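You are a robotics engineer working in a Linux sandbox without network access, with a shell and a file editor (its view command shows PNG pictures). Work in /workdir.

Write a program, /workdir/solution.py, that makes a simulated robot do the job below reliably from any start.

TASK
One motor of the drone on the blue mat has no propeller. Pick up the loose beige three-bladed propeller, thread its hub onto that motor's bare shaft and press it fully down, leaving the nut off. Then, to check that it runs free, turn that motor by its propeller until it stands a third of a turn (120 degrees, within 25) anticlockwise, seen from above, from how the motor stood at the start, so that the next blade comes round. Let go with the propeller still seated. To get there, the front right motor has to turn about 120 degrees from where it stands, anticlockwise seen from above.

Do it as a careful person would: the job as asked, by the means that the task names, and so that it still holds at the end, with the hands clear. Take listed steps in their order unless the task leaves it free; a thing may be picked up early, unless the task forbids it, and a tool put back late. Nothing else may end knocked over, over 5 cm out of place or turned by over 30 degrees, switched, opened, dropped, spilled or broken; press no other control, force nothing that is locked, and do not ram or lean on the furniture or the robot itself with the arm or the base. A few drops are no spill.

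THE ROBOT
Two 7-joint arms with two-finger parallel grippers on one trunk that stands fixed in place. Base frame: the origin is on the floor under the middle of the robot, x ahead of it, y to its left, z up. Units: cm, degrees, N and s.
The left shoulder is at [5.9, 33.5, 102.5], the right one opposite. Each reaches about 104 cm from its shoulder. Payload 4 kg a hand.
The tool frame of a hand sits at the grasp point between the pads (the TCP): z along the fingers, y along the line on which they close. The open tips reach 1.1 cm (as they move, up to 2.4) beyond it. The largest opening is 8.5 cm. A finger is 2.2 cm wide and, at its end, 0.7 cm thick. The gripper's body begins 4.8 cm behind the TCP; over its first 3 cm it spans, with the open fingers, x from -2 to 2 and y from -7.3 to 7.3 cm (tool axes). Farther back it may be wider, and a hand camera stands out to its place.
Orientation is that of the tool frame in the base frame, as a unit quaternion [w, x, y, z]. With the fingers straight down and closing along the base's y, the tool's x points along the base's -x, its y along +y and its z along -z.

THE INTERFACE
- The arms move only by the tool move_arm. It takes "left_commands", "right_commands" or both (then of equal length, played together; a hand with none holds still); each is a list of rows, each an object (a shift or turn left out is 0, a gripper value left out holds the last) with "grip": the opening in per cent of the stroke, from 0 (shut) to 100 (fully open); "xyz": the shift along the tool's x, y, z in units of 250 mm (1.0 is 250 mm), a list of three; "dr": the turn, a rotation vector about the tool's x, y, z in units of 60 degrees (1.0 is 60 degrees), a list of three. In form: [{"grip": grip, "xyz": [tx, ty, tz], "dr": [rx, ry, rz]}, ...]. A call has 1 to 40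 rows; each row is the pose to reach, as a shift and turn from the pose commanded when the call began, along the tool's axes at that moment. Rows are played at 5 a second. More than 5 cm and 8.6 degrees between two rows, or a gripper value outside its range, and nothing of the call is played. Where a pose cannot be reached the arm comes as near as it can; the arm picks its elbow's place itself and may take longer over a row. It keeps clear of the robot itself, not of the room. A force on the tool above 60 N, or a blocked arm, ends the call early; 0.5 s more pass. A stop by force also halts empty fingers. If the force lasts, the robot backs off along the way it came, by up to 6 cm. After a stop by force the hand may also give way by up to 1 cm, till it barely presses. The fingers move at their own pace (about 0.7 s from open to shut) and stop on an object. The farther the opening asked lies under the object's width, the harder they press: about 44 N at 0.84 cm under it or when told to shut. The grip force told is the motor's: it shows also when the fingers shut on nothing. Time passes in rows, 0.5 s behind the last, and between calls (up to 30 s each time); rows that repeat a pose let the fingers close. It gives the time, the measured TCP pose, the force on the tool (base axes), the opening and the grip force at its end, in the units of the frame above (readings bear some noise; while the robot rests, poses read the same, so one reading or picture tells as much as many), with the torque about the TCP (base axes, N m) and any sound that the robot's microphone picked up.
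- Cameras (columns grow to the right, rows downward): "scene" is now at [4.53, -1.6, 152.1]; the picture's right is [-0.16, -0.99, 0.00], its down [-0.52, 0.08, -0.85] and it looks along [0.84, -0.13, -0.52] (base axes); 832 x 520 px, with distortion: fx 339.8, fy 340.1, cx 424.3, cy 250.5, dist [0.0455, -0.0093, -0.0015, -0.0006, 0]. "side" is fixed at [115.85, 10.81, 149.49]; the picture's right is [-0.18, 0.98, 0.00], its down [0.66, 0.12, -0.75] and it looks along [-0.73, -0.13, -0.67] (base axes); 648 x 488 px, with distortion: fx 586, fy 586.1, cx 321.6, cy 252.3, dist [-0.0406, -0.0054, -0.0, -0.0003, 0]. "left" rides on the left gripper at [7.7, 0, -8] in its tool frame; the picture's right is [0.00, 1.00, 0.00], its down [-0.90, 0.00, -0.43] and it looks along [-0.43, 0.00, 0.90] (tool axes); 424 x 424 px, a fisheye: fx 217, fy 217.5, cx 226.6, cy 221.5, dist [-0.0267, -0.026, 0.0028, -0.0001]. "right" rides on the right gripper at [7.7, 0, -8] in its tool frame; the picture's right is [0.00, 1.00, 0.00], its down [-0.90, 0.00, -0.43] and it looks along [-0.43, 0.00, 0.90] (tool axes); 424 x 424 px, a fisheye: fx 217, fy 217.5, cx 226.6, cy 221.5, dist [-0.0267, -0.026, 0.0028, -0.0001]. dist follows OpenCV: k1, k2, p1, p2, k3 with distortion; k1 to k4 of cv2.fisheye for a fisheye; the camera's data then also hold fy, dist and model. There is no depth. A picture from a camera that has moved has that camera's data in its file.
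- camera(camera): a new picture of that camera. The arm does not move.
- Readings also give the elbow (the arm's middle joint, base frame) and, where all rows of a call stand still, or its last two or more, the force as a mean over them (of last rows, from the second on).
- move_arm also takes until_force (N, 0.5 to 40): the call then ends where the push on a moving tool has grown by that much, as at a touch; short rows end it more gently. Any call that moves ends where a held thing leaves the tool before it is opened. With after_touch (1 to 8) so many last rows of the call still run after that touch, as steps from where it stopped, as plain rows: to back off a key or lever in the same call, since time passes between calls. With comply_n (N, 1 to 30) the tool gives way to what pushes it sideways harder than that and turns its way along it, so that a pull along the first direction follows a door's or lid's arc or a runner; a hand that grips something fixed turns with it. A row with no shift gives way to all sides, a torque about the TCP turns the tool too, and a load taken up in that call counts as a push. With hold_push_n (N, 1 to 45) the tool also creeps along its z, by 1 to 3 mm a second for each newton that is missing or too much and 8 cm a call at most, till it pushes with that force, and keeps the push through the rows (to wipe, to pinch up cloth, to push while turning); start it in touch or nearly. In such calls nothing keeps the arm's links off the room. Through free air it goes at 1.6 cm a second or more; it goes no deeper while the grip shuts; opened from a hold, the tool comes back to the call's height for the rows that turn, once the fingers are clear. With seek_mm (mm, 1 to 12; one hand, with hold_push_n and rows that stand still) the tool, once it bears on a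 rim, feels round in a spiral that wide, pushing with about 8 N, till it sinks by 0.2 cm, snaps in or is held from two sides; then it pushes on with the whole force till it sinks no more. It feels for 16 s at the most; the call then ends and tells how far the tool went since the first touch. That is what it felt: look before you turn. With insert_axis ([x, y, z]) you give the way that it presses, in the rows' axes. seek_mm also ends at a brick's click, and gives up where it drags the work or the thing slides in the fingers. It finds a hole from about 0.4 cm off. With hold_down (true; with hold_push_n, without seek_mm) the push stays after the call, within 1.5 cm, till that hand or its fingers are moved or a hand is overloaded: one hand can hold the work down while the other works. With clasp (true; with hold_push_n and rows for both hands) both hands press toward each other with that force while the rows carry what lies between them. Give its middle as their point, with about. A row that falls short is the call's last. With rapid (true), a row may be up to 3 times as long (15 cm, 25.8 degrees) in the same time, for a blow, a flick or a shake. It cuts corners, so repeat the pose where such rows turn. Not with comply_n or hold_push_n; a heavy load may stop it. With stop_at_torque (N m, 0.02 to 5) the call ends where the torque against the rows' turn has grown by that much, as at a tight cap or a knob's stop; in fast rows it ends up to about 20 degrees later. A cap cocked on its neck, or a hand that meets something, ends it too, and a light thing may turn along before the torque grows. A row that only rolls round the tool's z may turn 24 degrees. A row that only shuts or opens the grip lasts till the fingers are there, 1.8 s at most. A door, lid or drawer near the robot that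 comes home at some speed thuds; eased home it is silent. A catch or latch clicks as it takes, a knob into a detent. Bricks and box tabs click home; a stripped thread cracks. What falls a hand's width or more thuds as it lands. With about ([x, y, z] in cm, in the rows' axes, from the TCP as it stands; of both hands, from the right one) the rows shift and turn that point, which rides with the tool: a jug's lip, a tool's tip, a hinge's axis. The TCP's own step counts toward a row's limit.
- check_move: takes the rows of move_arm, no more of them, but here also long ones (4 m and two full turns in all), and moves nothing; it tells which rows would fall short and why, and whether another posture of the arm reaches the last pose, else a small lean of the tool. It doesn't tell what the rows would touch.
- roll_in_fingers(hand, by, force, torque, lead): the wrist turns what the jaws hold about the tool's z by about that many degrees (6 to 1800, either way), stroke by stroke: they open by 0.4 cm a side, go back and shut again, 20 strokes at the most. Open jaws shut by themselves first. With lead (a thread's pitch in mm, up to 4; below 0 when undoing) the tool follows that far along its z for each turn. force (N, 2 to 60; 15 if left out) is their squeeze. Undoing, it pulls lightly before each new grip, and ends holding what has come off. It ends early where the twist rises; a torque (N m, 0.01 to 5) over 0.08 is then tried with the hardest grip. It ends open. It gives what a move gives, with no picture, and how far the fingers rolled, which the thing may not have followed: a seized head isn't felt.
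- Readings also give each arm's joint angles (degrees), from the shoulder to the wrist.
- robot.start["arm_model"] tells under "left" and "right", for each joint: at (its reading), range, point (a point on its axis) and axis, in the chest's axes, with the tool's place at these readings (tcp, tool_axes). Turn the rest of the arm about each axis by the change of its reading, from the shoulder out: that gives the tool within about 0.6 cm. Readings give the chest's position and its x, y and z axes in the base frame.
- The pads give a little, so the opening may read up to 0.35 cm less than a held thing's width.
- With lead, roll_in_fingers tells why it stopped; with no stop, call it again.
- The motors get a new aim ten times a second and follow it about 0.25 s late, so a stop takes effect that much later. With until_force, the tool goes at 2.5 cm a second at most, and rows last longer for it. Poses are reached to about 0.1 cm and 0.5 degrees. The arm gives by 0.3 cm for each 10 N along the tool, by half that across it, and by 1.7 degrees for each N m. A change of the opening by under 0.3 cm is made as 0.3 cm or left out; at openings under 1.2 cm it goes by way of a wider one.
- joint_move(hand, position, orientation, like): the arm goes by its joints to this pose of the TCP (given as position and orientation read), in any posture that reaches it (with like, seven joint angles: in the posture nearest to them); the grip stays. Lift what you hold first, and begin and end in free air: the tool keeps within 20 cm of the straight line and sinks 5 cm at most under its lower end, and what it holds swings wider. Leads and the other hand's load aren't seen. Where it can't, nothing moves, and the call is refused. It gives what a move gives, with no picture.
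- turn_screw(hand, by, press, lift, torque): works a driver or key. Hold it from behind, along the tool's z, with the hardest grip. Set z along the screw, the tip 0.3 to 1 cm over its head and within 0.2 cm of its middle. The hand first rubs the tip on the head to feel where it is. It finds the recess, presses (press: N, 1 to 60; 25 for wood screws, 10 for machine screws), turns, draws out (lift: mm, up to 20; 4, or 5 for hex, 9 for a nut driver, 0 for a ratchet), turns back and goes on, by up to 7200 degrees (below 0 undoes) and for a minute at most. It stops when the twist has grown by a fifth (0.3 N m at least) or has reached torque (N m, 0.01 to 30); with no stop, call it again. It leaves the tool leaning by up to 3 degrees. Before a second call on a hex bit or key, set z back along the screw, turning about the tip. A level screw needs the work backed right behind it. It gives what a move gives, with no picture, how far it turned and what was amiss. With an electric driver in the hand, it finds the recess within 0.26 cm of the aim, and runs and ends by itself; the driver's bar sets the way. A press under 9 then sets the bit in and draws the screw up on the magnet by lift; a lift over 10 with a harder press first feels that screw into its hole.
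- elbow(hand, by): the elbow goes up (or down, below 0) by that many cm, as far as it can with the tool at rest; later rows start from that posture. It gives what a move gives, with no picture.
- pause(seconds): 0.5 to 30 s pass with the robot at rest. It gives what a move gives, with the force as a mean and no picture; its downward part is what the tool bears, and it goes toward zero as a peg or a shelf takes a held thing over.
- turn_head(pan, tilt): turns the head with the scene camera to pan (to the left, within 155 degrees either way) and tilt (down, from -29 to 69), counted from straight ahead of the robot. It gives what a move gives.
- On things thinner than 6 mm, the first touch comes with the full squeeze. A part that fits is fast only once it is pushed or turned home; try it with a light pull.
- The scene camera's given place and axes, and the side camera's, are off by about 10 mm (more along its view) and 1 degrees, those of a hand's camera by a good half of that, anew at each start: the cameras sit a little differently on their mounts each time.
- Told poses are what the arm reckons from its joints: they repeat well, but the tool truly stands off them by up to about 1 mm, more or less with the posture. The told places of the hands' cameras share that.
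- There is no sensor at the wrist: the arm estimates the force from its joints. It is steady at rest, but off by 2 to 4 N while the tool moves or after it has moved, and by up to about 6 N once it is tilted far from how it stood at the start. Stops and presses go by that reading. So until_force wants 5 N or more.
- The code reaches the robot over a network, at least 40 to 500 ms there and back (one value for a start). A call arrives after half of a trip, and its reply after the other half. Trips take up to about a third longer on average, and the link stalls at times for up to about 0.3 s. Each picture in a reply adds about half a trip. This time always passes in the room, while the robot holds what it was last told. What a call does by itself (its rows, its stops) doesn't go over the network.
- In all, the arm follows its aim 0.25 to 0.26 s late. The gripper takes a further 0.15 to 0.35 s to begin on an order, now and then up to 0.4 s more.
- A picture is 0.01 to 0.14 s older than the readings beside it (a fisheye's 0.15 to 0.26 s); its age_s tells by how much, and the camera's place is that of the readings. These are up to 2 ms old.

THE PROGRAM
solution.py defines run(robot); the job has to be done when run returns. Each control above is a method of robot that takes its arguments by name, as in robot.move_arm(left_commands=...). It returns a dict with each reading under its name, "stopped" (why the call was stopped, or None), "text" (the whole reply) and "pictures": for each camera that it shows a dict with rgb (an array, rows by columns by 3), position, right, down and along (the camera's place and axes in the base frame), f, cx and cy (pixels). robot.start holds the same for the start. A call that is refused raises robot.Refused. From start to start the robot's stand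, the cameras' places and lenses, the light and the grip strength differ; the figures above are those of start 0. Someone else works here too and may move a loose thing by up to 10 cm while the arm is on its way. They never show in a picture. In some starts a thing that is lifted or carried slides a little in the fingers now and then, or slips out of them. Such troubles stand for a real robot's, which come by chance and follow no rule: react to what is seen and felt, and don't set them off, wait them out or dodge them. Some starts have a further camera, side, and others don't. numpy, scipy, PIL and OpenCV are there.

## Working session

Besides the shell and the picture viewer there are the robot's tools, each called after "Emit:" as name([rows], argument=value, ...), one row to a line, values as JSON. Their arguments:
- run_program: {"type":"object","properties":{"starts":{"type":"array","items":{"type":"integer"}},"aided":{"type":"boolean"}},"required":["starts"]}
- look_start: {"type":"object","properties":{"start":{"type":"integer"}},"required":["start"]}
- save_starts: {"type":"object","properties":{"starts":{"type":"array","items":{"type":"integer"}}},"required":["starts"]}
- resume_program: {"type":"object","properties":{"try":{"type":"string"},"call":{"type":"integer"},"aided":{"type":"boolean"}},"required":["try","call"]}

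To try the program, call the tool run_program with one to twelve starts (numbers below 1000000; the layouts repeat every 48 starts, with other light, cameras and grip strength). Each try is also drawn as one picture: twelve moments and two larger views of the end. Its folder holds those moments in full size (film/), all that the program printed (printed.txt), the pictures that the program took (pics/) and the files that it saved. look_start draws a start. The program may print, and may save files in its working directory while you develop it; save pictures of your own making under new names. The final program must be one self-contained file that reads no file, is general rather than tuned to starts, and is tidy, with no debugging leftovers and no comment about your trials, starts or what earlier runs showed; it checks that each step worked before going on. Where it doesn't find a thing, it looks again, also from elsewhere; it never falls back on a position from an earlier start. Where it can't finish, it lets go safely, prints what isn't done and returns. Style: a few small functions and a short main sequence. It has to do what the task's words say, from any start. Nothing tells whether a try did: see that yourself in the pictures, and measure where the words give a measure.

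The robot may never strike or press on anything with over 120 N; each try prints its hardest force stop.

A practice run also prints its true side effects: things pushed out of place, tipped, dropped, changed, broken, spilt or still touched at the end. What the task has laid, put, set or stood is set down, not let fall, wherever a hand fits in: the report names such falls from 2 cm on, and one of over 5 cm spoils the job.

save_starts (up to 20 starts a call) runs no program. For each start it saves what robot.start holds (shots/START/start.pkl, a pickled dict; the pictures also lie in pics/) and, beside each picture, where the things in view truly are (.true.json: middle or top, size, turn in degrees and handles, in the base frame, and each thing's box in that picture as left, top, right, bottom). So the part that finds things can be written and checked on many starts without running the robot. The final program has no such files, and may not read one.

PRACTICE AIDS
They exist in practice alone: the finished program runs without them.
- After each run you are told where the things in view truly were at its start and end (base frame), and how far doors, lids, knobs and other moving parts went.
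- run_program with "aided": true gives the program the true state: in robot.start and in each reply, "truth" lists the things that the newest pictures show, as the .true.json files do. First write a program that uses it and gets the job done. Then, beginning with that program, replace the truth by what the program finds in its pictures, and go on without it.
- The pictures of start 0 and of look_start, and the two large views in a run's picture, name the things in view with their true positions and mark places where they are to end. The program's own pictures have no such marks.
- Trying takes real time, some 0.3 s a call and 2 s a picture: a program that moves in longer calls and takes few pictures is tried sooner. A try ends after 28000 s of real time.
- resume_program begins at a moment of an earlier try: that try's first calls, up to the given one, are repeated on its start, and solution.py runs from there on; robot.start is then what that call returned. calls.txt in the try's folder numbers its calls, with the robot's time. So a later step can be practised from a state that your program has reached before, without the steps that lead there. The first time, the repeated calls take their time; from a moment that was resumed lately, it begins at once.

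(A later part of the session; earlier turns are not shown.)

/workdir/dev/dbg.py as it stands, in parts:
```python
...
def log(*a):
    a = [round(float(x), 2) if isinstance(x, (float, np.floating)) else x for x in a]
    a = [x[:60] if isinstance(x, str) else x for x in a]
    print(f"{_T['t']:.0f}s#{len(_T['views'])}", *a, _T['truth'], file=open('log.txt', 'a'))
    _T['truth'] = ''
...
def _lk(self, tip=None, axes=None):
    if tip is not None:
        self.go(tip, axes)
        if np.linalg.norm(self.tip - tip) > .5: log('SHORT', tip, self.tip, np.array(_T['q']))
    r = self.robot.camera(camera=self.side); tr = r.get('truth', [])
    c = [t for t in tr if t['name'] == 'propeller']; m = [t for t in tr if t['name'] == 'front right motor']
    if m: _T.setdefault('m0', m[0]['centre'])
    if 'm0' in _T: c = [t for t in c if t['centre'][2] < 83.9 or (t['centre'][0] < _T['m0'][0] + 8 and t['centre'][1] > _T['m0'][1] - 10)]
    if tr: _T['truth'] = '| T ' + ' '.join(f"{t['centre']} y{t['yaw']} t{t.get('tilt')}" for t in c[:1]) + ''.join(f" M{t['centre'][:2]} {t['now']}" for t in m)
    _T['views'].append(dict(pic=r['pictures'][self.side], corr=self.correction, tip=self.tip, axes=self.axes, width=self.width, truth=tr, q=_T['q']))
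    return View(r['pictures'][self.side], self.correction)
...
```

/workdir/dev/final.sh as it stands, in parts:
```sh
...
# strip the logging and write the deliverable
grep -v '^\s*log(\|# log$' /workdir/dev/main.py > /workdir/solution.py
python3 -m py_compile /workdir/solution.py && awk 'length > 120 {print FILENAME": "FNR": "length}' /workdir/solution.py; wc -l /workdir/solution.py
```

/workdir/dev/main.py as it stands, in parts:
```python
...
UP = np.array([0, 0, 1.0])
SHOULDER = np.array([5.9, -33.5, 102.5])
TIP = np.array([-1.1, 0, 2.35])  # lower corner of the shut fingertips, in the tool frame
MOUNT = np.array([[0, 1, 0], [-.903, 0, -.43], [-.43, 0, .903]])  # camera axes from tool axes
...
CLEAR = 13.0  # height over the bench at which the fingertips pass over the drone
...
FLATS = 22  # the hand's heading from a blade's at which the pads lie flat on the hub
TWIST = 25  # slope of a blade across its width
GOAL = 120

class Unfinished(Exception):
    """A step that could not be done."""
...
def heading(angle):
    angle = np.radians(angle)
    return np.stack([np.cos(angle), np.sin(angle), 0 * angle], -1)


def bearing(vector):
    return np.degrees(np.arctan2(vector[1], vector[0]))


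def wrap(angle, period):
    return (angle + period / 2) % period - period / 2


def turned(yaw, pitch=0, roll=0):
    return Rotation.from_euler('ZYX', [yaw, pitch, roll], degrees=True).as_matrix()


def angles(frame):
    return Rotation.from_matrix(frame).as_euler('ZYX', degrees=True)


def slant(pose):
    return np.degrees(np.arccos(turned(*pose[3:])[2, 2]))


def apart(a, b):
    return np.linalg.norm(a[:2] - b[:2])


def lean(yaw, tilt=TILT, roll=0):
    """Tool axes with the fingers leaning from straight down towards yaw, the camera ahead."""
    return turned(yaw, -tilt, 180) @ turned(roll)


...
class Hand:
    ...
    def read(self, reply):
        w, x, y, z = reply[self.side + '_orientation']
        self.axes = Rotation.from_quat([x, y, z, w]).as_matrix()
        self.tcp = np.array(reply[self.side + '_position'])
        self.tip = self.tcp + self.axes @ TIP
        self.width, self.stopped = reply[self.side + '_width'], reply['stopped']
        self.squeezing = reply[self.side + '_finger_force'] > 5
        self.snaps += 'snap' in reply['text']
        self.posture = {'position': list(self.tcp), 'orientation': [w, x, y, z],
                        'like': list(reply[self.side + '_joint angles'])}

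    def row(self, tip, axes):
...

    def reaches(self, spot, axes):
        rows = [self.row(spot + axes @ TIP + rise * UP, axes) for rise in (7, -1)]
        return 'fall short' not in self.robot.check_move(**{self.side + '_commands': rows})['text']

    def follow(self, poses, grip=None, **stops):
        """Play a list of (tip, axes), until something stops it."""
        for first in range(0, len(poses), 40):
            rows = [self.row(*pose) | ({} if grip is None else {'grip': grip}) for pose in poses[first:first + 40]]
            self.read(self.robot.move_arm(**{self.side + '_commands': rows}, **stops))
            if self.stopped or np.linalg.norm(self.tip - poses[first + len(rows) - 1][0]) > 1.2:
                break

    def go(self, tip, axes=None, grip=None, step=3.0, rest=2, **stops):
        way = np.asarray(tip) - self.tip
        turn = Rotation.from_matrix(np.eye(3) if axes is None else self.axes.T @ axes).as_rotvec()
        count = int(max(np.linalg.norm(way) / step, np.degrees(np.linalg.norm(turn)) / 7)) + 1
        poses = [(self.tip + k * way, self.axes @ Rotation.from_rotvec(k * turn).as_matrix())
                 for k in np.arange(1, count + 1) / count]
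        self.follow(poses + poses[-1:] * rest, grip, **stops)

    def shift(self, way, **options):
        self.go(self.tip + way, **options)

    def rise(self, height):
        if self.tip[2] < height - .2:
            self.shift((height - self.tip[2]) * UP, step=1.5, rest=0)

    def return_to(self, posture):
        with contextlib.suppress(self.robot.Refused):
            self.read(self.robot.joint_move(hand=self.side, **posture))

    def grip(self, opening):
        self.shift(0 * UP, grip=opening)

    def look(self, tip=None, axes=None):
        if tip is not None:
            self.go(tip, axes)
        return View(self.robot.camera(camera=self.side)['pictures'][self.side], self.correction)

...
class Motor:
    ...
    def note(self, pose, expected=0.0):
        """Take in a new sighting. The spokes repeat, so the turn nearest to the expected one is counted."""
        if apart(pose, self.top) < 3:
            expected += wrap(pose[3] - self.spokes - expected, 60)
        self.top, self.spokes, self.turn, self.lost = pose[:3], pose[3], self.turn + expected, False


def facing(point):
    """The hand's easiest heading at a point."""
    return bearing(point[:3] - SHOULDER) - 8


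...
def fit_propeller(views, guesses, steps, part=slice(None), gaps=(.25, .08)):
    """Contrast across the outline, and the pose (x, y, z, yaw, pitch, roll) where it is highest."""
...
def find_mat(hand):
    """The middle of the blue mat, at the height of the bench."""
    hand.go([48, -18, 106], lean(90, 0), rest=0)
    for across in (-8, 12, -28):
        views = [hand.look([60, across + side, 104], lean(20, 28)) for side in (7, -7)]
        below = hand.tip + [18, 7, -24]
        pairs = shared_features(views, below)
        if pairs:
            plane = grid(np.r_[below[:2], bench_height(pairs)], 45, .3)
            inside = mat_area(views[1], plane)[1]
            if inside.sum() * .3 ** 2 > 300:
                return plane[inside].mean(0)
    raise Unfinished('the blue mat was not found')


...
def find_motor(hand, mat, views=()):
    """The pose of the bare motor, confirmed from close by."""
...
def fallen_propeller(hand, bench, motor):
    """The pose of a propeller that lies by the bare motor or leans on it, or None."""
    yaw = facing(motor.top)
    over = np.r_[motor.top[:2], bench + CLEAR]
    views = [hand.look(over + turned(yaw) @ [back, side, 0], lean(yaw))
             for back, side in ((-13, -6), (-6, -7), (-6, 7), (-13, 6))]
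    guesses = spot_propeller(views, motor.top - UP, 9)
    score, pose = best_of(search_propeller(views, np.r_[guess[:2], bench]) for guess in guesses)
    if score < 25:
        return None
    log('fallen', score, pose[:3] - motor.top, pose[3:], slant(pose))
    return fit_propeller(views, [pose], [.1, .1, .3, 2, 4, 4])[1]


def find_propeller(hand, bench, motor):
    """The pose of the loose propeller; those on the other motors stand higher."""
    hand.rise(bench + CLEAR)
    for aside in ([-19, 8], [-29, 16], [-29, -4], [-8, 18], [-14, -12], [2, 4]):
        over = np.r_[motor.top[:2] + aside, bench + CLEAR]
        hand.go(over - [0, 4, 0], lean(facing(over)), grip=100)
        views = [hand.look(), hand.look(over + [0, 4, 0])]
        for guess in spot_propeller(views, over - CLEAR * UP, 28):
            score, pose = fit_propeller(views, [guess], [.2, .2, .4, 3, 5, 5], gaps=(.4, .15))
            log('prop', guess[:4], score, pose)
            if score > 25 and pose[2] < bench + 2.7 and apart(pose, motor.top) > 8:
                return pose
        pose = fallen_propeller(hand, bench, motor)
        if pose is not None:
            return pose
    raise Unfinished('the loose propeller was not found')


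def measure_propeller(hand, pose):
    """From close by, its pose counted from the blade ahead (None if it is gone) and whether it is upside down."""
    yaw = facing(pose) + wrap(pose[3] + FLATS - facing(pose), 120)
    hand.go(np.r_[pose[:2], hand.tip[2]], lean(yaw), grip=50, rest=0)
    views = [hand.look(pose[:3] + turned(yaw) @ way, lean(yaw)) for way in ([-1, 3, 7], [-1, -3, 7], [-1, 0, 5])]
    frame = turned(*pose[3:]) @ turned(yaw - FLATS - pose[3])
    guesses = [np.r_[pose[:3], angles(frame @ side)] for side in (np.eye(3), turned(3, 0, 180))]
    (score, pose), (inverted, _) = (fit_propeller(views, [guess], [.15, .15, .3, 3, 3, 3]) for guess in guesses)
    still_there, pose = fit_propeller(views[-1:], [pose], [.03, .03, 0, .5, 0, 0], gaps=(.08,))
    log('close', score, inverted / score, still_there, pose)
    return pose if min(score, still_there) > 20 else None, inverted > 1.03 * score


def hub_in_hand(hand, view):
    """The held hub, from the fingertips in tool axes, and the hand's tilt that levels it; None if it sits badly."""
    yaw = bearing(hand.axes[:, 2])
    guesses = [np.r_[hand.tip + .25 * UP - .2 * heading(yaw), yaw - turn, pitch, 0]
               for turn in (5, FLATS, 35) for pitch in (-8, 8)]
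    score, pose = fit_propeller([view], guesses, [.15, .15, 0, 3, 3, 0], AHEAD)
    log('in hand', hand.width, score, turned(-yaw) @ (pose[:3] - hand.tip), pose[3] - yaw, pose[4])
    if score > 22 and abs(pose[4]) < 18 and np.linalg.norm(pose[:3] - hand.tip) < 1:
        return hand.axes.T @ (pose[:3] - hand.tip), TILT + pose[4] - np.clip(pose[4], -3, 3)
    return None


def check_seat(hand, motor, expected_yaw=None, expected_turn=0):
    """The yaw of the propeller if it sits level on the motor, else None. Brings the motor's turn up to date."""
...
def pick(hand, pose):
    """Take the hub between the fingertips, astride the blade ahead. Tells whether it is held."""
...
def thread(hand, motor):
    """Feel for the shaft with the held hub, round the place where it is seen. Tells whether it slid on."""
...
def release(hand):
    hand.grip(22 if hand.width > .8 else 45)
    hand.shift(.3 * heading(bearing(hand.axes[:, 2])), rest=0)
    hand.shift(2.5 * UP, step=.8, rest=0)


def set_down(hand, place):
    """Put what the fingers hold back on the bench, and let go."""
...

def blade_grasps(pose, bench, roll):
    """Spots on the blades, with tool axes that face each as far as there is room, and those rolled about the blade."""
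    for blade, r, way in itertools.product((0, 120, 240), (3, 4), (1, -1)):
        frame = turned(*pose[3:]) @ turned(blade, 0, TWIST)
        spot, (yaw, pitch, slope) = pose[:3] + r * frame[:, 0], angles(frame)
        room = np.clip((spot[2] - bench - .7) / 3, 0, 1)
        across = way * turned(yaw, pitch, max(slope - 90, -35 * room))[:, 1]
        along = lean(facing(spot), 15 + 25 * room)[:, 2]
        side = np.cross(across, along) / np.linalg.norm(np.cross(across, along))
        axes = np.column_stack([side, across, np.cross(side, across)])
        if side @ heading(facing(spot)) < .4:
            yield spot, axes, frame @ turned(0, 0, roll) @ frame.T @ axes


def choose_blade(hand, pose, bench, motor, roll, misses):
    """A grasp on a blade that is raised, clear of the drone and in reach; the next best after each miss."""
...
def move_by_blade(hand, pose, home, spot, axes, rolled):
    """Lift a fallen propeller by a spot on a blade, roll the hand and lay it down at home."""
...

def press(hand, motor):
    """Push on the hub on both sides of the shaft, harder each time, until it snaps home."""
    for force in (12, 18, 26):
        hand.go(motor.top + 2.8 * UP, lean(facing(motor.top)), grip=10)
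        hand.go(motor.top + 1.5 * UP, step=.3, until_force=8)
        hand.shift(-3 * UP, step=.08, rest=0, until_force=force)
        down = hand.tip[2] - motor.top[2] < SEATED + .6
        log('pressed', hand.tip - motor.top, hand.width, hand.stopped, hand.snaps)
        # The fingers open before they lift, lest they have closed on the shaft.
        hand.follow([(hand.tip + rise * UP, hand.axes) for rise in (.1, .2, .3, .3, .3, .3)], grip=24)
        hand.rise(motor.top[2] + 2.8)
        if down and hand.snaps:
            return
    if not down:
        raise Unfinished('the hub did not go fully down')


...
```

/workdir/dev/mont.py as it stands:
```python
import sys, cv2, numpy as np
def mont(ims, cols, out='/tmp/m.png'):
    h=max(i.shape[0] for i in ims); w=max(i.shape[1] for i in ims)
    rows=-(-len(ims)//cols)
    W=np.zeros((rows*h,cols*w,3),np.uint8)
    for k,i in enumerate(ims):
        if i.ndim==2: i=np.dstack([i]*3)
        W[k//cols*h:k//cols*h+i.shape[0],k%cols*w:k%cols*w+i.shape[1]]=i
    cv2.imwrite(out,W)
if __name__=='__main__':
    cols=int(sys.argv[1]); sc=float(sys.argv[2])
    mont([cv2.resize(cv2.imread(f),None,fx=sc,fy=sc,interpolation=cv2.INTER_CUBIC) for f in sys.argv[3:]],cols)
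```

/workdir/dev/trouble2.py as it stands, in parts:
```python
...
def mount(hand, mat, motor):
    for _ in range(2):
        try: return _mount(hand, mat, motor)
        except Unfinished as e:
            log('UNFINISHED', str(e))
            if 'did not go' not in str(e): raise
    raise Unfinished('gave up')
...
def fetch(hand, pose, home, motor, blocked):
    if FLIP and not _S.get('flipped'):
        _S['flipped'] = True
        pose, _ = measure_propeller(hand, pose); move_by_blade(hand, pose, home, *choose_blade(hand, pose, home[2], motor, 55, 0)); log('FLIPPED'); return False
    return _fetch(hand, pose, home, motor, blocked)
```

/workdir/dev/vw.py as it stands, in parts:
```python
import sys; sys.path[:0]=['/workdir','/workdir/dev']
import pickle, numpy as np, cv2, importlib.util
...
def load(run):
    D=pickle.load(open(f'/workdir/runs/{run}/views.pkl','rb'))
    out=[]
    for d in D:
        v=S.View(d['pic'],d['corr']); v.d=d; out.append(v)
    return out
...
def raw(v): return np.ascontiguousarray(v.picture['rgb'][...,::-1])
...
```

View /tmp/m.png

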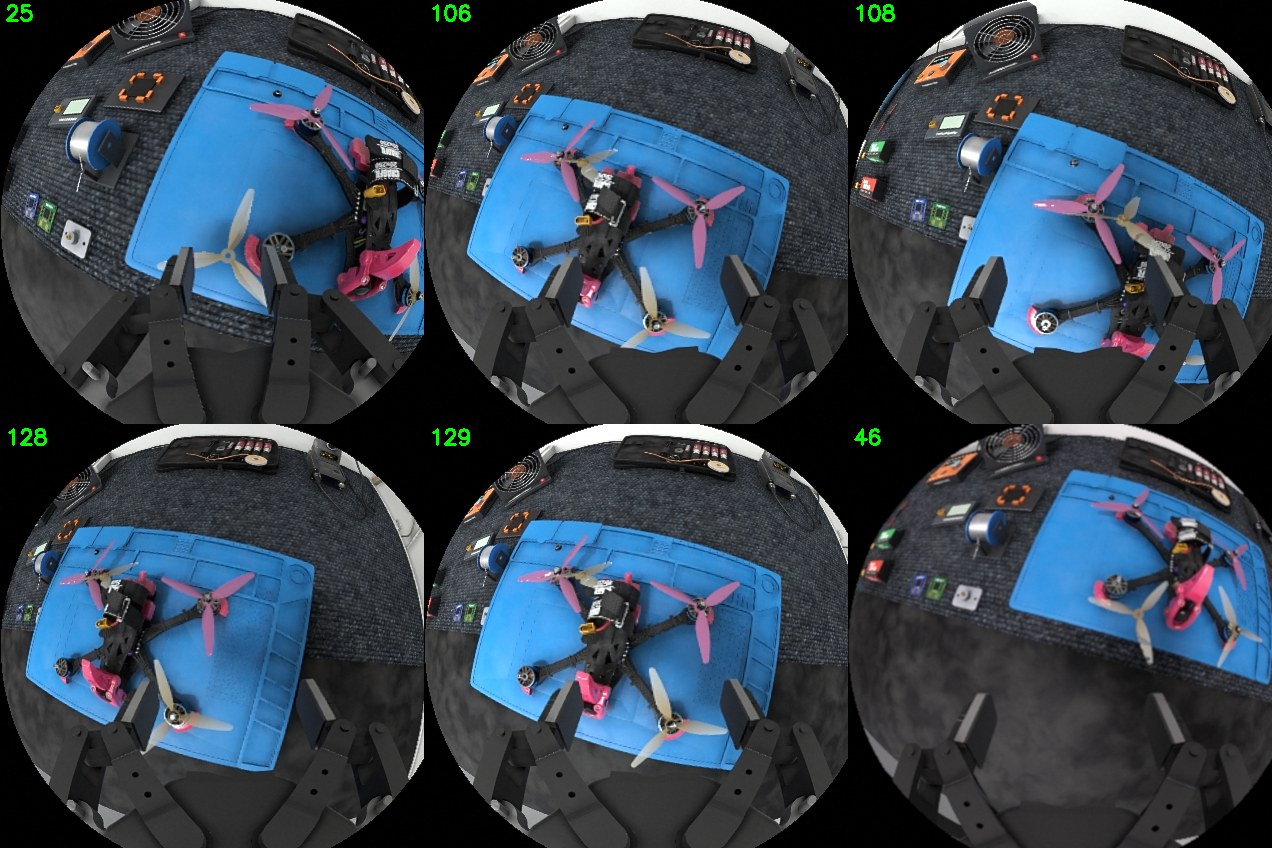

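```bash
cd /workdir; python3 - <<'EOF'
import sys; sys.path[:0]=['/workdir/dev']
from vw import *
V=load('034_start33')
for k in (1,2,3,4,5,6,7,8,9,10,11,15,16,17,29,30): print(k, np.int32(V[k-1].d['q']), end=' | ')
print()
W=load('034_start34')
for k in (1,8,15,25,26,97,98,102,103,104,105,106): print(k, np.int32(W[k-1].d['q']), W[k-1].d['tip'], [t['centre'] for t in W[k-1].d['truth'] if t['name'] in('front right motor','racing drone')])
mont([cv2.putText(raw(W[k-1]),str(k),(5,20),0,.7,(0,255,0),2) for k in (103,104,105)],3)
EOF
```

```text
1 [175 -37 113  79  53  64 -45] | 2 [148 -33 102  91  48  57 -34] | 3 [160 -38 132  88  54  35 -89] | 4 [152 -43 114  94  72  45  -5] | 5 [159 -46 120  80  53  57 -36] | 6 [164 -40 141  94  82  21 -67] | 7 [170 -44 131  85  77  59 -90] | 8 [145 -63  98  83  63  47  -2] | 9 [163 -50 125  92  82  40 -66] | 10 [173 -54 126  84  81  44 -67] | 11 [159 -33 113 113  76  37 -69] | 15 [171 -55 112 105  96  49 -79] | 16 [163 -57 111  83  84  54 -61] | 17 [160 -57 112  90  88  51 -65] | 29 [157 -57 112  95  90  47 -64] | 30 [155 -42 100 113  84  49 -73] | 
1 [ 25  25 -13  77  16  51 -23] [ 59.96  -0.95 104.15] [[75.3, -8.0, 83.1], [81.8, -17.2, 85.3]]
8 [-14  48 -42  76  12  32  31] [ 73.49 -10.85  92.37] [[75.3, -8.0, 83.1], [81.8, -17.2, 85.3]]
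15 [ 41  37   5  98  22  10 -34] [60.    4.37 85.35] [[75.3, -8.0, 83.1], [81.8, -17.2, 85.3]]
25 [ 22  44  -3  82  17  19 -20] [72.61 -4.62 85.97] [[75.3, -8.0, 83.1], [81.8, -17.2, 85.3]]
26 [ 29  22  -3 107  19  16 -24] [56.25 -3.87 93.48] [[75.3, -8.0, 83.1], [81.8, -17.2, 85.3]]
97 [ 29  44   4  80  17  21 -31] [73.07 -4.86 86.14] [[75.2, -8.3, 83.1], [81.9, -17.5, 85.3]]
98 [ 30  22  -2 107  18  15 -22] [56.31 -3.92 93.5 ] [[60.9, -0.5, 84.0], [66.0, -10.6, 86.0]]
102 [ 65  48  27  75  16  45 -76] [58.73  7.11 87.14] [[60.9, -0.5, 84.0], [66.0, -10.6, 86.0]]
103 [ 23  41  -1  77  17  27 -25] [74.29 -6.17 90.55] [[60.9, -0.6, 84.0], [66.0, -10.8, 86.0]]
104 [ 28  22  -4 107  20  16 -24] [56.23 -3.84 93.54] [[60.9, -0.6, 84.0], [66.0, -10.8, 86.0]]
105 [ 41  27   1  98  22  21 -33] [56.28  4.08 93.49] [[60.9, -0.6, 84.0], [66.0, -10.8, 86.0]]
106 [ 14  24  -4 103  15  17 -18] [ 63.84 -16.53  93.55] [[60.9, -0.6, 84.0], [66.0, -10.8, 86.0]]
```

View /tmp/m.png

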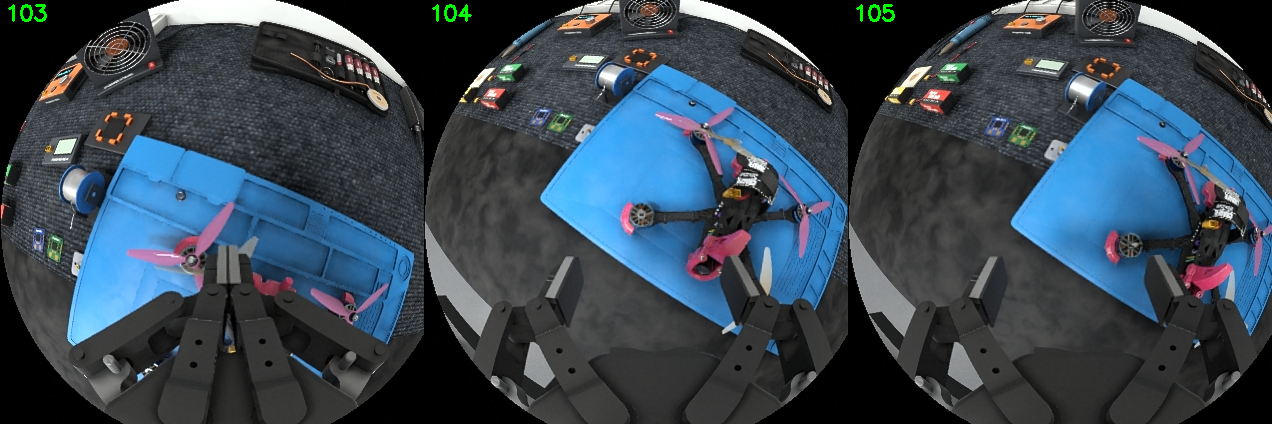

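```bash
cd /workdir; python3 - <<'EOF'
import pickle,glob,re,numpy as np
np.set_printoptions(precision=2,suppress=True,linewidth=200)
Q=[];P=[];L=[]
for k in range(60):
    try: s=pickle.load(open(f'shots/{k}/start.pkl','rb'))
    except Exception as e: continue
    Q.append([k,*s['right_joint angles']]); P.append(s['right_position']); L.append(s['left_position'])
Q=np.array(Q); print(len(Q)); print(np.int32(Q[Q[:,1]>30])); print(Q[Q[:,1]<=30].min(0),Q[Q[:,1]<=30].max(0)); print(np.min(P,0),np.max(P,0),np.min(L,0),np.max(L,0))
print([ (j['range']) for j in s['arm_model']['right']['joints']] if 'joints' in s['arm_model']['right'] else s['arm_model']['right'].keys())
for f in sorted(glob.glob('runs/02[02]*/views.pkl')+glob.glob('runs/031*/views.pkl')):
    D=pickle.load(open(f,'rb')); print(f[9:-10][5:], np.int32(D[0]['q']).tolist(), end='; ')
print()
Z=[]
for f in sorted(glob.glob('runs/0[23]*/log.txt')):
    t=open(f).read()
    if '034_start34' in f: continue
    for m in re.finditer(r' prop \[([^\]]*)\] (\S+) \[([^\]]*)\].*\n[^\n]* close (\S+) [^\[]*\[([^\]]*)\]',t):
        g=np.array(m.group(1).split(),float); p=np.array(m.group(3).split(),float); c=np.array(m.group(5).split(),float)
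        Z.append([float(m.group(2)),p[2]-g[2],np.hypot(*p[4:6]),float(m.group(4)),c[2]-g[2]])
Z=np.array(Z); print(len(Z)); print(np.percentile(Z,[0,2,10,50,90,98,100],axis=0))
EOF
```

```text
60
[[ 10  31   3   0  76   0 100 147]
 [ 17  33   7  -2  76   0  96 144]
 [ 18  34   1   4  79   0  98 149]
 [ 26  32   3   0  79   0  96 147]
 [ 31  31   3   0  77   0  99 148]
 [ 33 133 -19  91  80  20  98 141]
 [ 39  32   4   0  76   0  99 147]
 [ 41 130 -19  89  81  20  98 141]
 [ 44 128 -30  72  83  30 104 129]
 [ 52 130 -29  73  78  29 107 130]]
[  0.  -52.1   0.8 -96.6  72.2   0.1  85.4 133.9] [ 59.   29.5  30.8  -1.9  89.6  31.1 102.  163.6]
[ 33.49 -31.65 109.25] [ 47.03 -11.53 118.95] [ 33.83   7.21 108.09] [ 45.44  20.84 118.7 ]
dict_keys(['at', 'range', 'point', 'axis', 'slides', 'tcp', 'tool_axes'])
12 [20, 26, -21, 76, 22, 53, -26]; 13 [16, 27, -27, 77, 26, 53, -30]; 14 [18, 27, -25, 77, 25, 52, -29]; 15 [35, 24, 2, 77, 6, 50, -15]; 16 [27, 25, -9, 77, 13, 51, -20]; 17 [50, 25, 26, 78, -9, 50, -4]; 18 [53, 26, 32, 78, -13, 50, -2]; 19 [26, 25, -12, 77, 16, 51, -22]; 1031 [50, 25, 27, 78, -9, 50, -4]; 20 [46, 25, 20, 78, -4, 49, -8]; 21 [21, 26, -19, 77, 20, 52, -25]; 22 [47, 25, 22, 78, -6, 50, -6]; 23 [25, 25, -13, 77, 17, 51, -23]; 24 [25, 25, -13, 77, 17, 51, -23]; 250008 [22, 26, -18, 77, 20, 51, -25]; 40123 [17, 27, -25, 76, 24, 53, -28]; 5077 [15, 27, -30, 76, 28, 54, -31]; 777777 [16, 27, -28, 76, 27, 53, -30]; 30 [14, 28, -31, 76, 28, 54, -30]; 31 [50, 25, 26, 78, -9, 50, -4]; 32 [32, 24, -2, 78, 9, 50, -18]; 33 [175, -37, 113, 79, 53, 64, -45]; 34 [25, 25, -13, 76, 16, 52, -23]; 35 [35, 24, 3, 77, 6, 50, -15]; 36 [32, 24, -2, 77, 9, 50, -17]; 37 [21, 26, -19, 76, 20, 52, -26]; 38 [16, 27, -28, 76, 27, 53, -30]; 39 [51, 25, 28, 78, -10, 50, -4]; Traceback (most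 recent call last):
  File "<stdin>", line 19, in <module>
TypeError: hypot() takes from 2 to 3 positional arguments but 0 were given
```

```bash
cd /workdir; cp dev/main.py dev/main_034.py; python3 - <<'EOF'
s=open('dev/main.py').read()
def rep(a,b):
    global s
    assert s.count(a)==1,(s.count(a),a)
    s=s.replace(a,b)
def between(a,b,new):
    global s
    i=s.index(a); j=s.index(b); s=s[:i]+new+s[j:]
rep("TIP = np.array([-1.1","POSTURE = [25, 25, -13, 77, 16, 51, -23]  # joint angles that leave the arm room to all sides\nTIP = np.array([-1.1")
rep("TWIST = 25  # slope of a blade across its width\n","")
rep("""        self.posture = {'position': list(self.tcp), 'orientation': [w, x, y, z],
                        'like': list(reply[self.side + '_joint angles'])}
""","")
between("    def reaches(self","    def follow(self","")
between("    def return_to(self","    def grip(self",'''    def swing(self, tip, axes):
        """Go through free air, by the joints if possible, so as to arrive in an easy posture."""
        x, y, z, w = Rotation.from_matrix(axes).as_quat()
        with contextlib.suppress(self.robot.Refused):
            self.read(self.robot.joint_move(hand=self.side, position=list(tip - axes @ TIP),
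                                            orientation=[w, x, y, z], like=POSTURE))
        self.go(tip, axes, rest=0)

''')
rep("    hand.go([48, -18, 106], lean(90, 0), rest=0)\n","    hand.swing([54, -10, 107], lean(20, 28))\n")
rep("    if score < 25:\n        return None\n    log('fallen'","    if score < 33:\n        return None\n    log('fallen'")
rep("if score > 25 and pose[2] < bench + 2.7 and apart(pose, motor.top) > 8:","if score > 25 and -1 < pose[2] - bench < 2.7 and apart(pose, motor.top) > 8:")
between("def measure_propeller(","def hub_in_hand(",'''def measure_propeller(hand, pose):
    """From close by, its pose counted from the blade ahead (None if it is gone) and whether it is upside down."""
    level = slant(pose) < 15
    yaw = facing(pose) + wrap(pose[3] + FLATS - facing(pose), 120)
    axes, over = lean(yaw if level else facing(pose)), pose[:3] + (5 if level else 6.5) * UP
    hand.go(np.r_[pose[:2], hand.tip[2]], axes, grip=50, rest=0)
    views = [hand.look(over + turned(yaw) @ way, axes) for way in ([-1, 3, 2], [-1, -3, 2], [-1, 0, 0])]
    frame = turned(*pose[3:]) @ turned(yaw - FLATS - pose[3])
    guesses = [np.r_[pose[:3], angles(frame @ side)] for side in (np.eye(3), turned(3, 0, 180))]
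    (score, pose), (inverted, _) = (fit_propeller(views, [guess], [.15, .15, .3, 3, 3, 3]) for guess in guesses)
    still_there, pose = fit_propeller(views[-1:], [pose], [.03, .03, 0, .5, 0, 0], gaps=(.08,))
    log('close', score, inverted / score, still_there, pose)
    return pose if min(score, still_there) > 18 else None, slant(pose) < 10 and inverted > 1.03 * score


''')
between("def blade_grasps(","def press(",'''def choose_blade(pose, motor, misses):
    """A spot on a blade, clear of the drone and easy to get at, and the blade's heading. Misses pass over the best."""
    def merit(grasp):
        spot, along = grasp
        inward = min((spot - motor.top) @ heading(motor.outward), 0)
        clear = apart(spot, motor.top + inward * heading(motor.outward)) + 1.5 * max(spot[2] - motor.top[2], 0)
        awkward = abs(wrap(along - facing(spot), 180)) / 45 + .4 * np.linalg.norm(spot - pose[:3])
        return min(clear, 5.5) + .3 * inward - awkward

    ribs = heading(np.array([0, 120, 240])) @ turned(*pose[3:]).T
    grasps = [(pose[:3] + r * rib, bearing(rib)) for rib in ribs for r in (2.5, 3.7)]
    return sorted(grasps, key=merit, reverse=True)[misses % 4]


def pinch_blade(hand, spot, along, bench):
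    """Shut the fingertips on a blade, no deeper than needed where they could catch the mat's rim."""
    yaw = facing(spot) + np.clip(wrap(along - facing(spot), 180), -40, 55)
    depth = np.clip(spot[2] - bench - 1, .6, 1.1)
    hand.go(spot + 4.5 * UP, step=1.5, grip=30, rest=0, until_force=8)
    hand.go(spot + 3.5 * UP, lean(yaw), rest=1, until_force=8)
    hand.go(spot - depth * UP, step=.1, rest=0, until_force=5)
    log('blade', spot, along, yaw, hand.tip - spot, hand.stopped)
    hand.shift(.15 * UP, rest=0)
    hand.grip(0)
    log('pinched', hand.width, hand.tip - spot)


def lay_out(hand, pose, home, spot, along, roll):
    """Move a fallen propeller by a blade: carry it home if it stands high or has to be rolled, else draw it clear."""
    pinch_blade(hand, spot, along, home[2])
    if roll or spot[2] > home[2] + 2.2:
        hand.rise(home[2] + 10)
        hand.go(hand.tip + (home - pose[:3]) * [1, 1, 0], turned(along, 0, roll) @ turned(-along) @ hand.axes)
        set_down(hand, np.r_[hand.tip[:2], home[2]])
        hand.rise(home[2] + CLEAR + 5)
        hand.swing(hand.tip, lean(facing(home)))
    else:
        hand.shift(.6 * UP, step=.3, rest=0)
        hand.shift(4.5 * heading(along), step=.5, rest=1, until_force=8)
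        log('drawn', hand.width, hand.stopped)
        release(hand)


def fetch(hand, pose, home, motor, misses):
    """Take the propeller by its hub if it lies fit for that, else lay it out afresh. Tells whether it is held."""
    pose, inverted = measure_propeller(hand, pose)
    if pose is None:
        return False
    cramped = slant(pose) > 15 or apart(pose, motor.top) < (9 if inverted or misses % 3 == 2 else 4.8)
    if cramped or inverted:
        lay_out(hand, pose, home, *choose_blade(pose, motor, misses), 0 if cramped else 55)
    elif pick(hand, pose):
        return True
    else:
        set_down(hand, home)
    return False


def mount(hand, mat, motor):
    """Fetch the propeller and thread it onto the shaft, again if it is lost on the way. Returns its yaw there."""
    places = []
    for _ in range(12):
        if motor.lost:
            motor.note(find_motor(hand, mat))
        pose = find_propeller(hand, mat[2], motor)
        misses = sum(apart(pose, place) < 1 for place in places)
        places.append(pose[:3])
        on_shaft = apart(pose, motor.top) < .5 and slant(pose) < 12
        if not on_shaft:
            if not fetch(hand, pose, places[0], motor, misses):
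                continue
            if thread(hand, motor):
                release(hand)
            else:
                set_down(hand, places[0])
        if on_shaft or apart(hand.tip, motor.top) < 1.5:
            yaw = check_seat(hand, motor)
            if yaw is not None:
                return yaw
    raise Unfinished('the propeller did not go onto the shaft')


''')
open('dev/main.py','w').write(s)
t=open('dev/trouble2.py').read()
t=t.replace("move_by_blade(hand, pose, home, *choose_blade(hand, pose, home[2], motor, 55, 0))","lay_out(hand, pose, home, *choose_blade(pose, motor, 0), 55)")
t=t.replace("for _ in range(2):","for _ in range(1):")
open('dev/trouble2.py','w').write(t)
EOF
cat > dev/lg2.sh <<'EOF'
#!/bin/bash
# recovery log
for d in "$@"; do echo "== $d"; grep "DROPPED\|FLIPPED\| close\| blade\|pinched\|drawn\|gripped\|STOP\|UNFIN\|to go\|SHORT\|set down 0\.[1-9]\|set down 1" runs/$d/log.txt | tr -s ' ' | sed 's/\[ /[/g; s/ \]/]/g; s/ M\[[^]]*\]/ M/; s/touch F\[[^]]*\]/touch/; s/ght hand): //; s/; the commanded.*//; s/\(\.[0-9]\)[0-9]\([] ]\)/\1\2/g; s/^[0-9]*s//' | cut -c1-120; done
EOF
(cat dev/main.py dev/dbg.py; echo "DROPS=3; FLIP=False"; cat dev/trouble2.py) > solution.py
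```

```text
(no output)
```

Emit:
run_program(starts=[31,32,33,34], aided=true)

```text
start 31: the program ran to its end; ended at 798 s after 394 calls; force stops 0; side effects: none; picture: runs/035_start31/film.png
truly, at the start (base frame, cm): front right motor middle [80.3, -3.0, 83.1], turned to -0.0 degrees (shut 0.0, open 360.0); propeller middle [67.3, 9.5, 80.4], turned -90.0 degrees; printed camera mount middle [74.5, 17.0, 81.2], turned -90.0 degrees; circuit board middle [75.0, 24.0, 80.6], turned -90.0 degrees; circuit board middle [75.0, 29.0, 80.6], turned -82.0 degrees
truly, at the end (base frame, cm): front right motor middle [79.1, -4.0, 83.1], turned to -0.1 degrees (shut 0.0, open 360.0); propeller middle [74.4, -5.3, 81.3], turned 115.0 degrees; front battery strap middle [88.6, -12.7, 86.5], turned to -0.1 degrees (shut -12.0, open 35.0); rear battery strap middle [91.0, -12.0, 86.5], turned to 0.0 degrees (shut -12.0, open 35.0); racing drone middle [86.3, -12.8, 85.3], turned 120.0 degrees; propeller middle [93.5, -2.7, 84.2], turned -86.0 degrees; propeller nut middle [79.8, -22.1, 84.8], turned -86.0 degrees; rear right motor middle [92.7, -3.5, 83.1], turned to -0.0 degrees (shut 0.0, open 360.0); propeller middle [79.7, -23.5, 84.2], turned -86.0 degrees; front left motor middle [79.8, -22.1, 83.1], turned to -0.0 degrees (shut 0.0, open 360.0); silicone work mat middle [89.8, -12.5, 80.8], turned -90.0 degrees; solder reel middle [84.5, 17.0, 84.3], turned to -0.0 degrees (shut 0.0, open 360.0); printed camera mount middle [74.5, 17.0, 81.2], turned -90.0 degrees; propeller middle [92.6, -20.7, 84.2], turned -86.0 degrees; solder dispenser middle [83.6, 17.0, 82.9], turned -90.0 degrees; rear left motor middle [93.4, -21.6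, 83.1], turned to -0.0 degrees (shut 0.0, open 360.0)
truly, parts that move: front right motor turns from 0 (shut) to 360 (open) degrees: -0 at the start, -0.1 to -0 on the way, -0.1 at the end; front left motor turns from 0 (shut) to 360 (open) degrees: -0 at the start, -0 to -0 on the way, -0 at the end; front battery strap turns from -12 (shut) to 35 (open) degrees: -0 at the start, -0.1 to -0 on the way, -0.1 at the end; rear battery strap turns from -12 (shut) to 35 (open) degrees: 0 at the start, 0 to 0 on the way, 0 at the end; solder reel turns from 0 (shut) to 360 (open) degrees: -0 at the start, -0 to -0 on the way, -0 at the end; rear right motor turns from 0 (shut) to 360 (open) degrees: -0 at the start, -0 to -0 on the way, -0 at the end; rear left motor turns from 0 (shut) to 360 (open) degrees: -0 at the start, -0 to -0 on the way, -0 at the end; inner screw box lid turns from 0 (shut) to 150 (open) degrees: -0 at the start, -0 to -0 on the way, -0 at the end
Not done: threading the propeller, pressing it down, turning the motor (gave up).

start 32: the program ran to its end; ended at 706 s after 397 calls; force stops 0; side effects: none; picture: runs/035_start32/film.png
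truly, at the start (base frame, cm): front right motor middle [75.3, -3.0, 83.1], turned to -0.0 degrees (shut 0.0, open 360.0); propeller middle [62.3, 9.5, 80.4], turned -90.0 degrees; propeller nut middle [74.8, -21.1, 84.8], turned -90.0 degrees; propeller middle [74.6, -22.5, 84.2], turned -90.0 degrees; printed camera mount middle [69.5, 17.0, 81.2], turned -90.0 degrees; front left motor middle [74.8, -21.1, 83.1], turned to -0.0 degrees (shut 0.0, open 360.0)
truly, at the end (base frame, cm): front right motor middle [74.4, -3.9, 83.1], turned to -11.1 degrees (shut 0.0, open 360.0); solder reel middle [79.5, 17.0, 84.3], turned to -0.0 degrees (shut 0.0, open 360.0); propeller middle [74.8, -0.9, 81.1], turned -131.0 degrees; solder dispenser middle [78.6, 17.0, 82.9], turned -90.0 degrees; printed camera mount middle [69.5, 17.0, 81.2], turned -90.0 degrees; propeller nut middle [88.0, -3.5, 84.8], turned -87.0 degrees; propeller middle [88.8, -2.7, 84.2], turned -87.0 degrees; rear right motor middle [88.0, -3.5, 83.1], turned to 0.0 degrees (shut 0.0, open 360.0); circuit board middle [70.0, 24.0, 80.6], turned -90.0 degrees; board holder middle [89.5, 17.5, 81.3], turned -90.0 degrees; front battery strap middle [83.7, -12.7, 86.5], turned to -0.1 degrees (shut -12.0, open 35.0); rear battery strap middle [86.2, -12.0, 86.5], turned to 0.0 degrees (shut -12.0, open 35.0); racing drone middle [81.4, -12.7, 85.3], turned 120.0 degrees; propeller nut middle [93.7, 0.8, 81.0], turned -90.0 degrees; circuit board middle [70.0, 29.0, 80.6], turned -82.0 degrees; outer screw box lid middle [97.9, 6.1, 81.2], turned to -0.0 degrees (shut 0.0, open 150.0)
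truly, parts that move: front right motor turns from 0 (shut) to 360 (open) degrees: -0 at the start, -11.1 to -0 on the way, -11.1 at the end; front left motor turns from 0 (shut) to 360 (open) degrees: -0 at the start, -0 to -0 on the way, 0 at the end; front battery strap turns from -12 (shut) to 35 (open) degrees: -0 at the start, -0.1 to -0 on the way, -0.1 at the end; rear battery strap turns from -12 (shut) to 35 (open) degrees: 0 at the start, 0 to 0 on the way, 0 at the end; rear right motor turns from 0 (shut) to 360 (open) degrees: -0 at the start, -0 to -0 on the way, 0 at the end; rear left motor turns from 0 (shut) to 360 (open) degrees: -0 at the start, -0 to -0 on the way, 0 at the end; solder reel turns from 0 (shut) to 360 (open) degrees: -0 at the start, -0 to -0 on the way, -0 at the end; inner screw box lid turns from 0 (shut) to 150 (open) degrees: -0 at the start, -0 to -0 on the way, -0 at the end
Not done: threading the propeller, pressing it down, turning the motor (gave up).

start 33: the program ran to its end; ended at 700 s after 397 calls; force stops 0; side effects: none; picture: runs/035_start33/film.png
truly, at the start (base frame, cm): front right motor middle [75.3, -13.0, 83.1], turned to -0.0 degrees (shut 0.0, open 360.0); propeller middle [62.3, -0.5, 80.4], turned -90.0 degrees; brass insert middle [69.5, 7.0, 82.2], slid to 0.0 (shut 0.0, open 0.5); circuit board middle [70.0, 14.0, 80.6], turned -90.0 degrees; circuit board middle [70.0, 19.0, 80.6], turned -82.0 degrees; printed camera mount middle [69.5, 7.0, 81.2], turned -90.0 degrees; battery pack middle [71.0, 35.0, 82.4], turned -90.0 degrees
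truly, at the end (base frame, cm): front right motor middle [75.1, -13.2, 83.1], turned to -4.5 degrees (shut 0.0, open 360.0); propeller nut middle [88.7, -13.4, 84.8], turned -89.0 degrees; propeller middle [89.5, -12.6, 84.2], turned -89.0 degrees; rear right motor middle [88.7, -13.4, 83.1], turned to -0.0 degrees (shut 0.0, open 360.0); propeller middle [71.3, -12.2, 81.1], turned 169.0 degrees; front battery strap middle [84.0, -22.4, 86.5], turned to -0.1 degrees (shut -12.0, open 35.0); rear battery strap middle [86.5, -21.7, 86.5], turned to 0.0 degrees (shut -12.0, open 35.0); solder reel middle [79.5, 7.0, 84.3], turned to -0.0 degrees (shut 0.0, open 360.0); racing drone middle [81.7, -22.3, 85.3], turned 117.0 degrees; solder dispenser middle [78.6, 7.0, 82.9], turned -90.0 degrees; brass insert middle [69.5, 7.0, 82.2], slid to 0.0 (shut 0.0, open 0.5); silicone work mat middle [84.8, -22.5, 80.8], turned -90.0 degrees; printed camera mount middle [69.5, 7.0, 81.2], turned -90.0 degrees; board holder middle [89.5, 7.5, 81.3], turned -90.0 degrees; inner screw box lid middle [97.9, -11.5, 81.2], turned to -0.0 degrees (shut 0.0, open 150.0); outer screw box lid middle [97.9, -3.9, 81.2], turned to -0.0 degrees (shut 0.0, open 150.0)
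truly, parts that move: front right motor turns from 0 (shut) to 360 (open) degrees: -0 at the start, -4.5 to 4.3 on the way, -4.5 at the end; brass insert slides from 0 (shut) to 5 (open) mm: 0 at the start, 0 to 0 on the way, 0 at the end; front left motor turns from 0 (shut) to 360 (open) degrees: -0 at the start, -0 to -0 on the way, -0 at the end; solder reel turns from 0 (shut) to 360 (open) degrees: -0 at the start, -0 to -0 on the way, -0 at the end; front battery strap turns from -12 (shut) to 35 (open) degrees: -0 at the start, -0.1 to -0 on the way, -0.1 at the end; rear battery strap turns from -12 (shut) to 35 (open) degrees: 0 at the start, 0 to 0 on the way, 0 at the end; rear right motor turns from 0 (shut) to 360 (open) degrees: -0 at the start, -0 to -0 on the way, -0 at the end; rear left motor turns from 0 (shut) to 360 (open) degrees: -0 at the start, -0 to -0 on the way, 0 at the end
Not done: threading the propeller, pressing it down, turning the motor (gave up).

start 34: the program ran to its end; ended at 641 s after 405 calls; force stops 0; side effects: none; picture: runs/035_start34/film.png
truly, at the start (base frame, cm): front right motor middle [75.3, -8.0, 83.1], turned to -0.0 degrees (shut 0.0, open 360.0); propeller middle [62.3, 4.5, 80.4], turned -90.0 degrees
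truly, at the end (base frame, cm): front right motor middle [75.3, -8.6, 83.1], turned to 0.4 degrees (shut 0.0, open 360.0); propeller middle [72.0, -8.8, 82.4], turned -129.0 degrees; front battery strap middle [84.3, -17.6, 86.5], turned to -0.1 degrees (shut -12.0, open 35.0); racing drone middle [82.1, -17.6, 85.3], turned 118.0 degrees; propeller middle [75.1, -28.1, 84.2], turned -89.0 degrees; rear battery strap middle [86.9, -17.0, 86.5], turned to 0.0 degrees (shut -12.0, open 35.0); front left motor middle [75.3, -26.7, 83.1], turned to -0.0 degrees (shut 0.0, open 360.0); propeller nut middle [88.9, -8.6, 84.8], turned -88.0 degrees; propeller middle [89.7, -7.8, 84.2], turned -89.0 degrees; rear right motor middle [88.9, -8.6, 83.1], turned to -0.0 degrees (shut 0.0, open 360.0); silicone work mat middle [84.8, -17.5, 80.8], turned -90.0 degrees; printed camera mount middle [69.5, 12.0, 81.2], turned -90.0 degrees; solder reel middle [79.5, 12.0, 84.3], turned to -0.0 degrees (shut 0.0, open 360.0); solder dispenser middle [78.6, 12.0, 82.9], turned -90.0 degrees; propeller nut middle [88.9, -26.7, 84.8], turned -89.0 degrees; propeller middle [88.1, -25.8, 84.2], turned -89.0 degrees
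truly, parts that move: front right motor turns from 0 (shut) to 360 (open) degrees: -0 at the start, -0 to 1.1 on the way, 0.4 at the end; front left motor turns from 0 (shut) to 360 (open) degrees: -0 at the start, -0 to -0 on the way, -0 at the end; front battery strap turns from -12 (shut) to 35 (open) degrees: -0 at the start, -0.1 to -0 on the way, -0.1 at the end; rear battery strap turns from -12 (shut) to 35 (open) degrees: 0 at the start, 0 to 0 on the way, 0 at the end; solder reel turns from 0 (shut) to 360 (open) degrees: -0 at the start, -0 to -0 on the way, -0 at the end; rear right motor turns from 0 (shut) to 360 (open) degrees: -0 at the start, -0 to -0 on the way, -0 at the end; rear left motor turns from 0 (shut) to 360 (open) degrees: -0 at the start, -0 to -0 on the way, -0 at the end; inner screw box lid turns from 0 (shut) to 150 (open) degrees: -0 at the start, -0 to -0 on the way, -0 at the end
Not done: threading the propeller, pressing it down, turning the motor (gave up).
```

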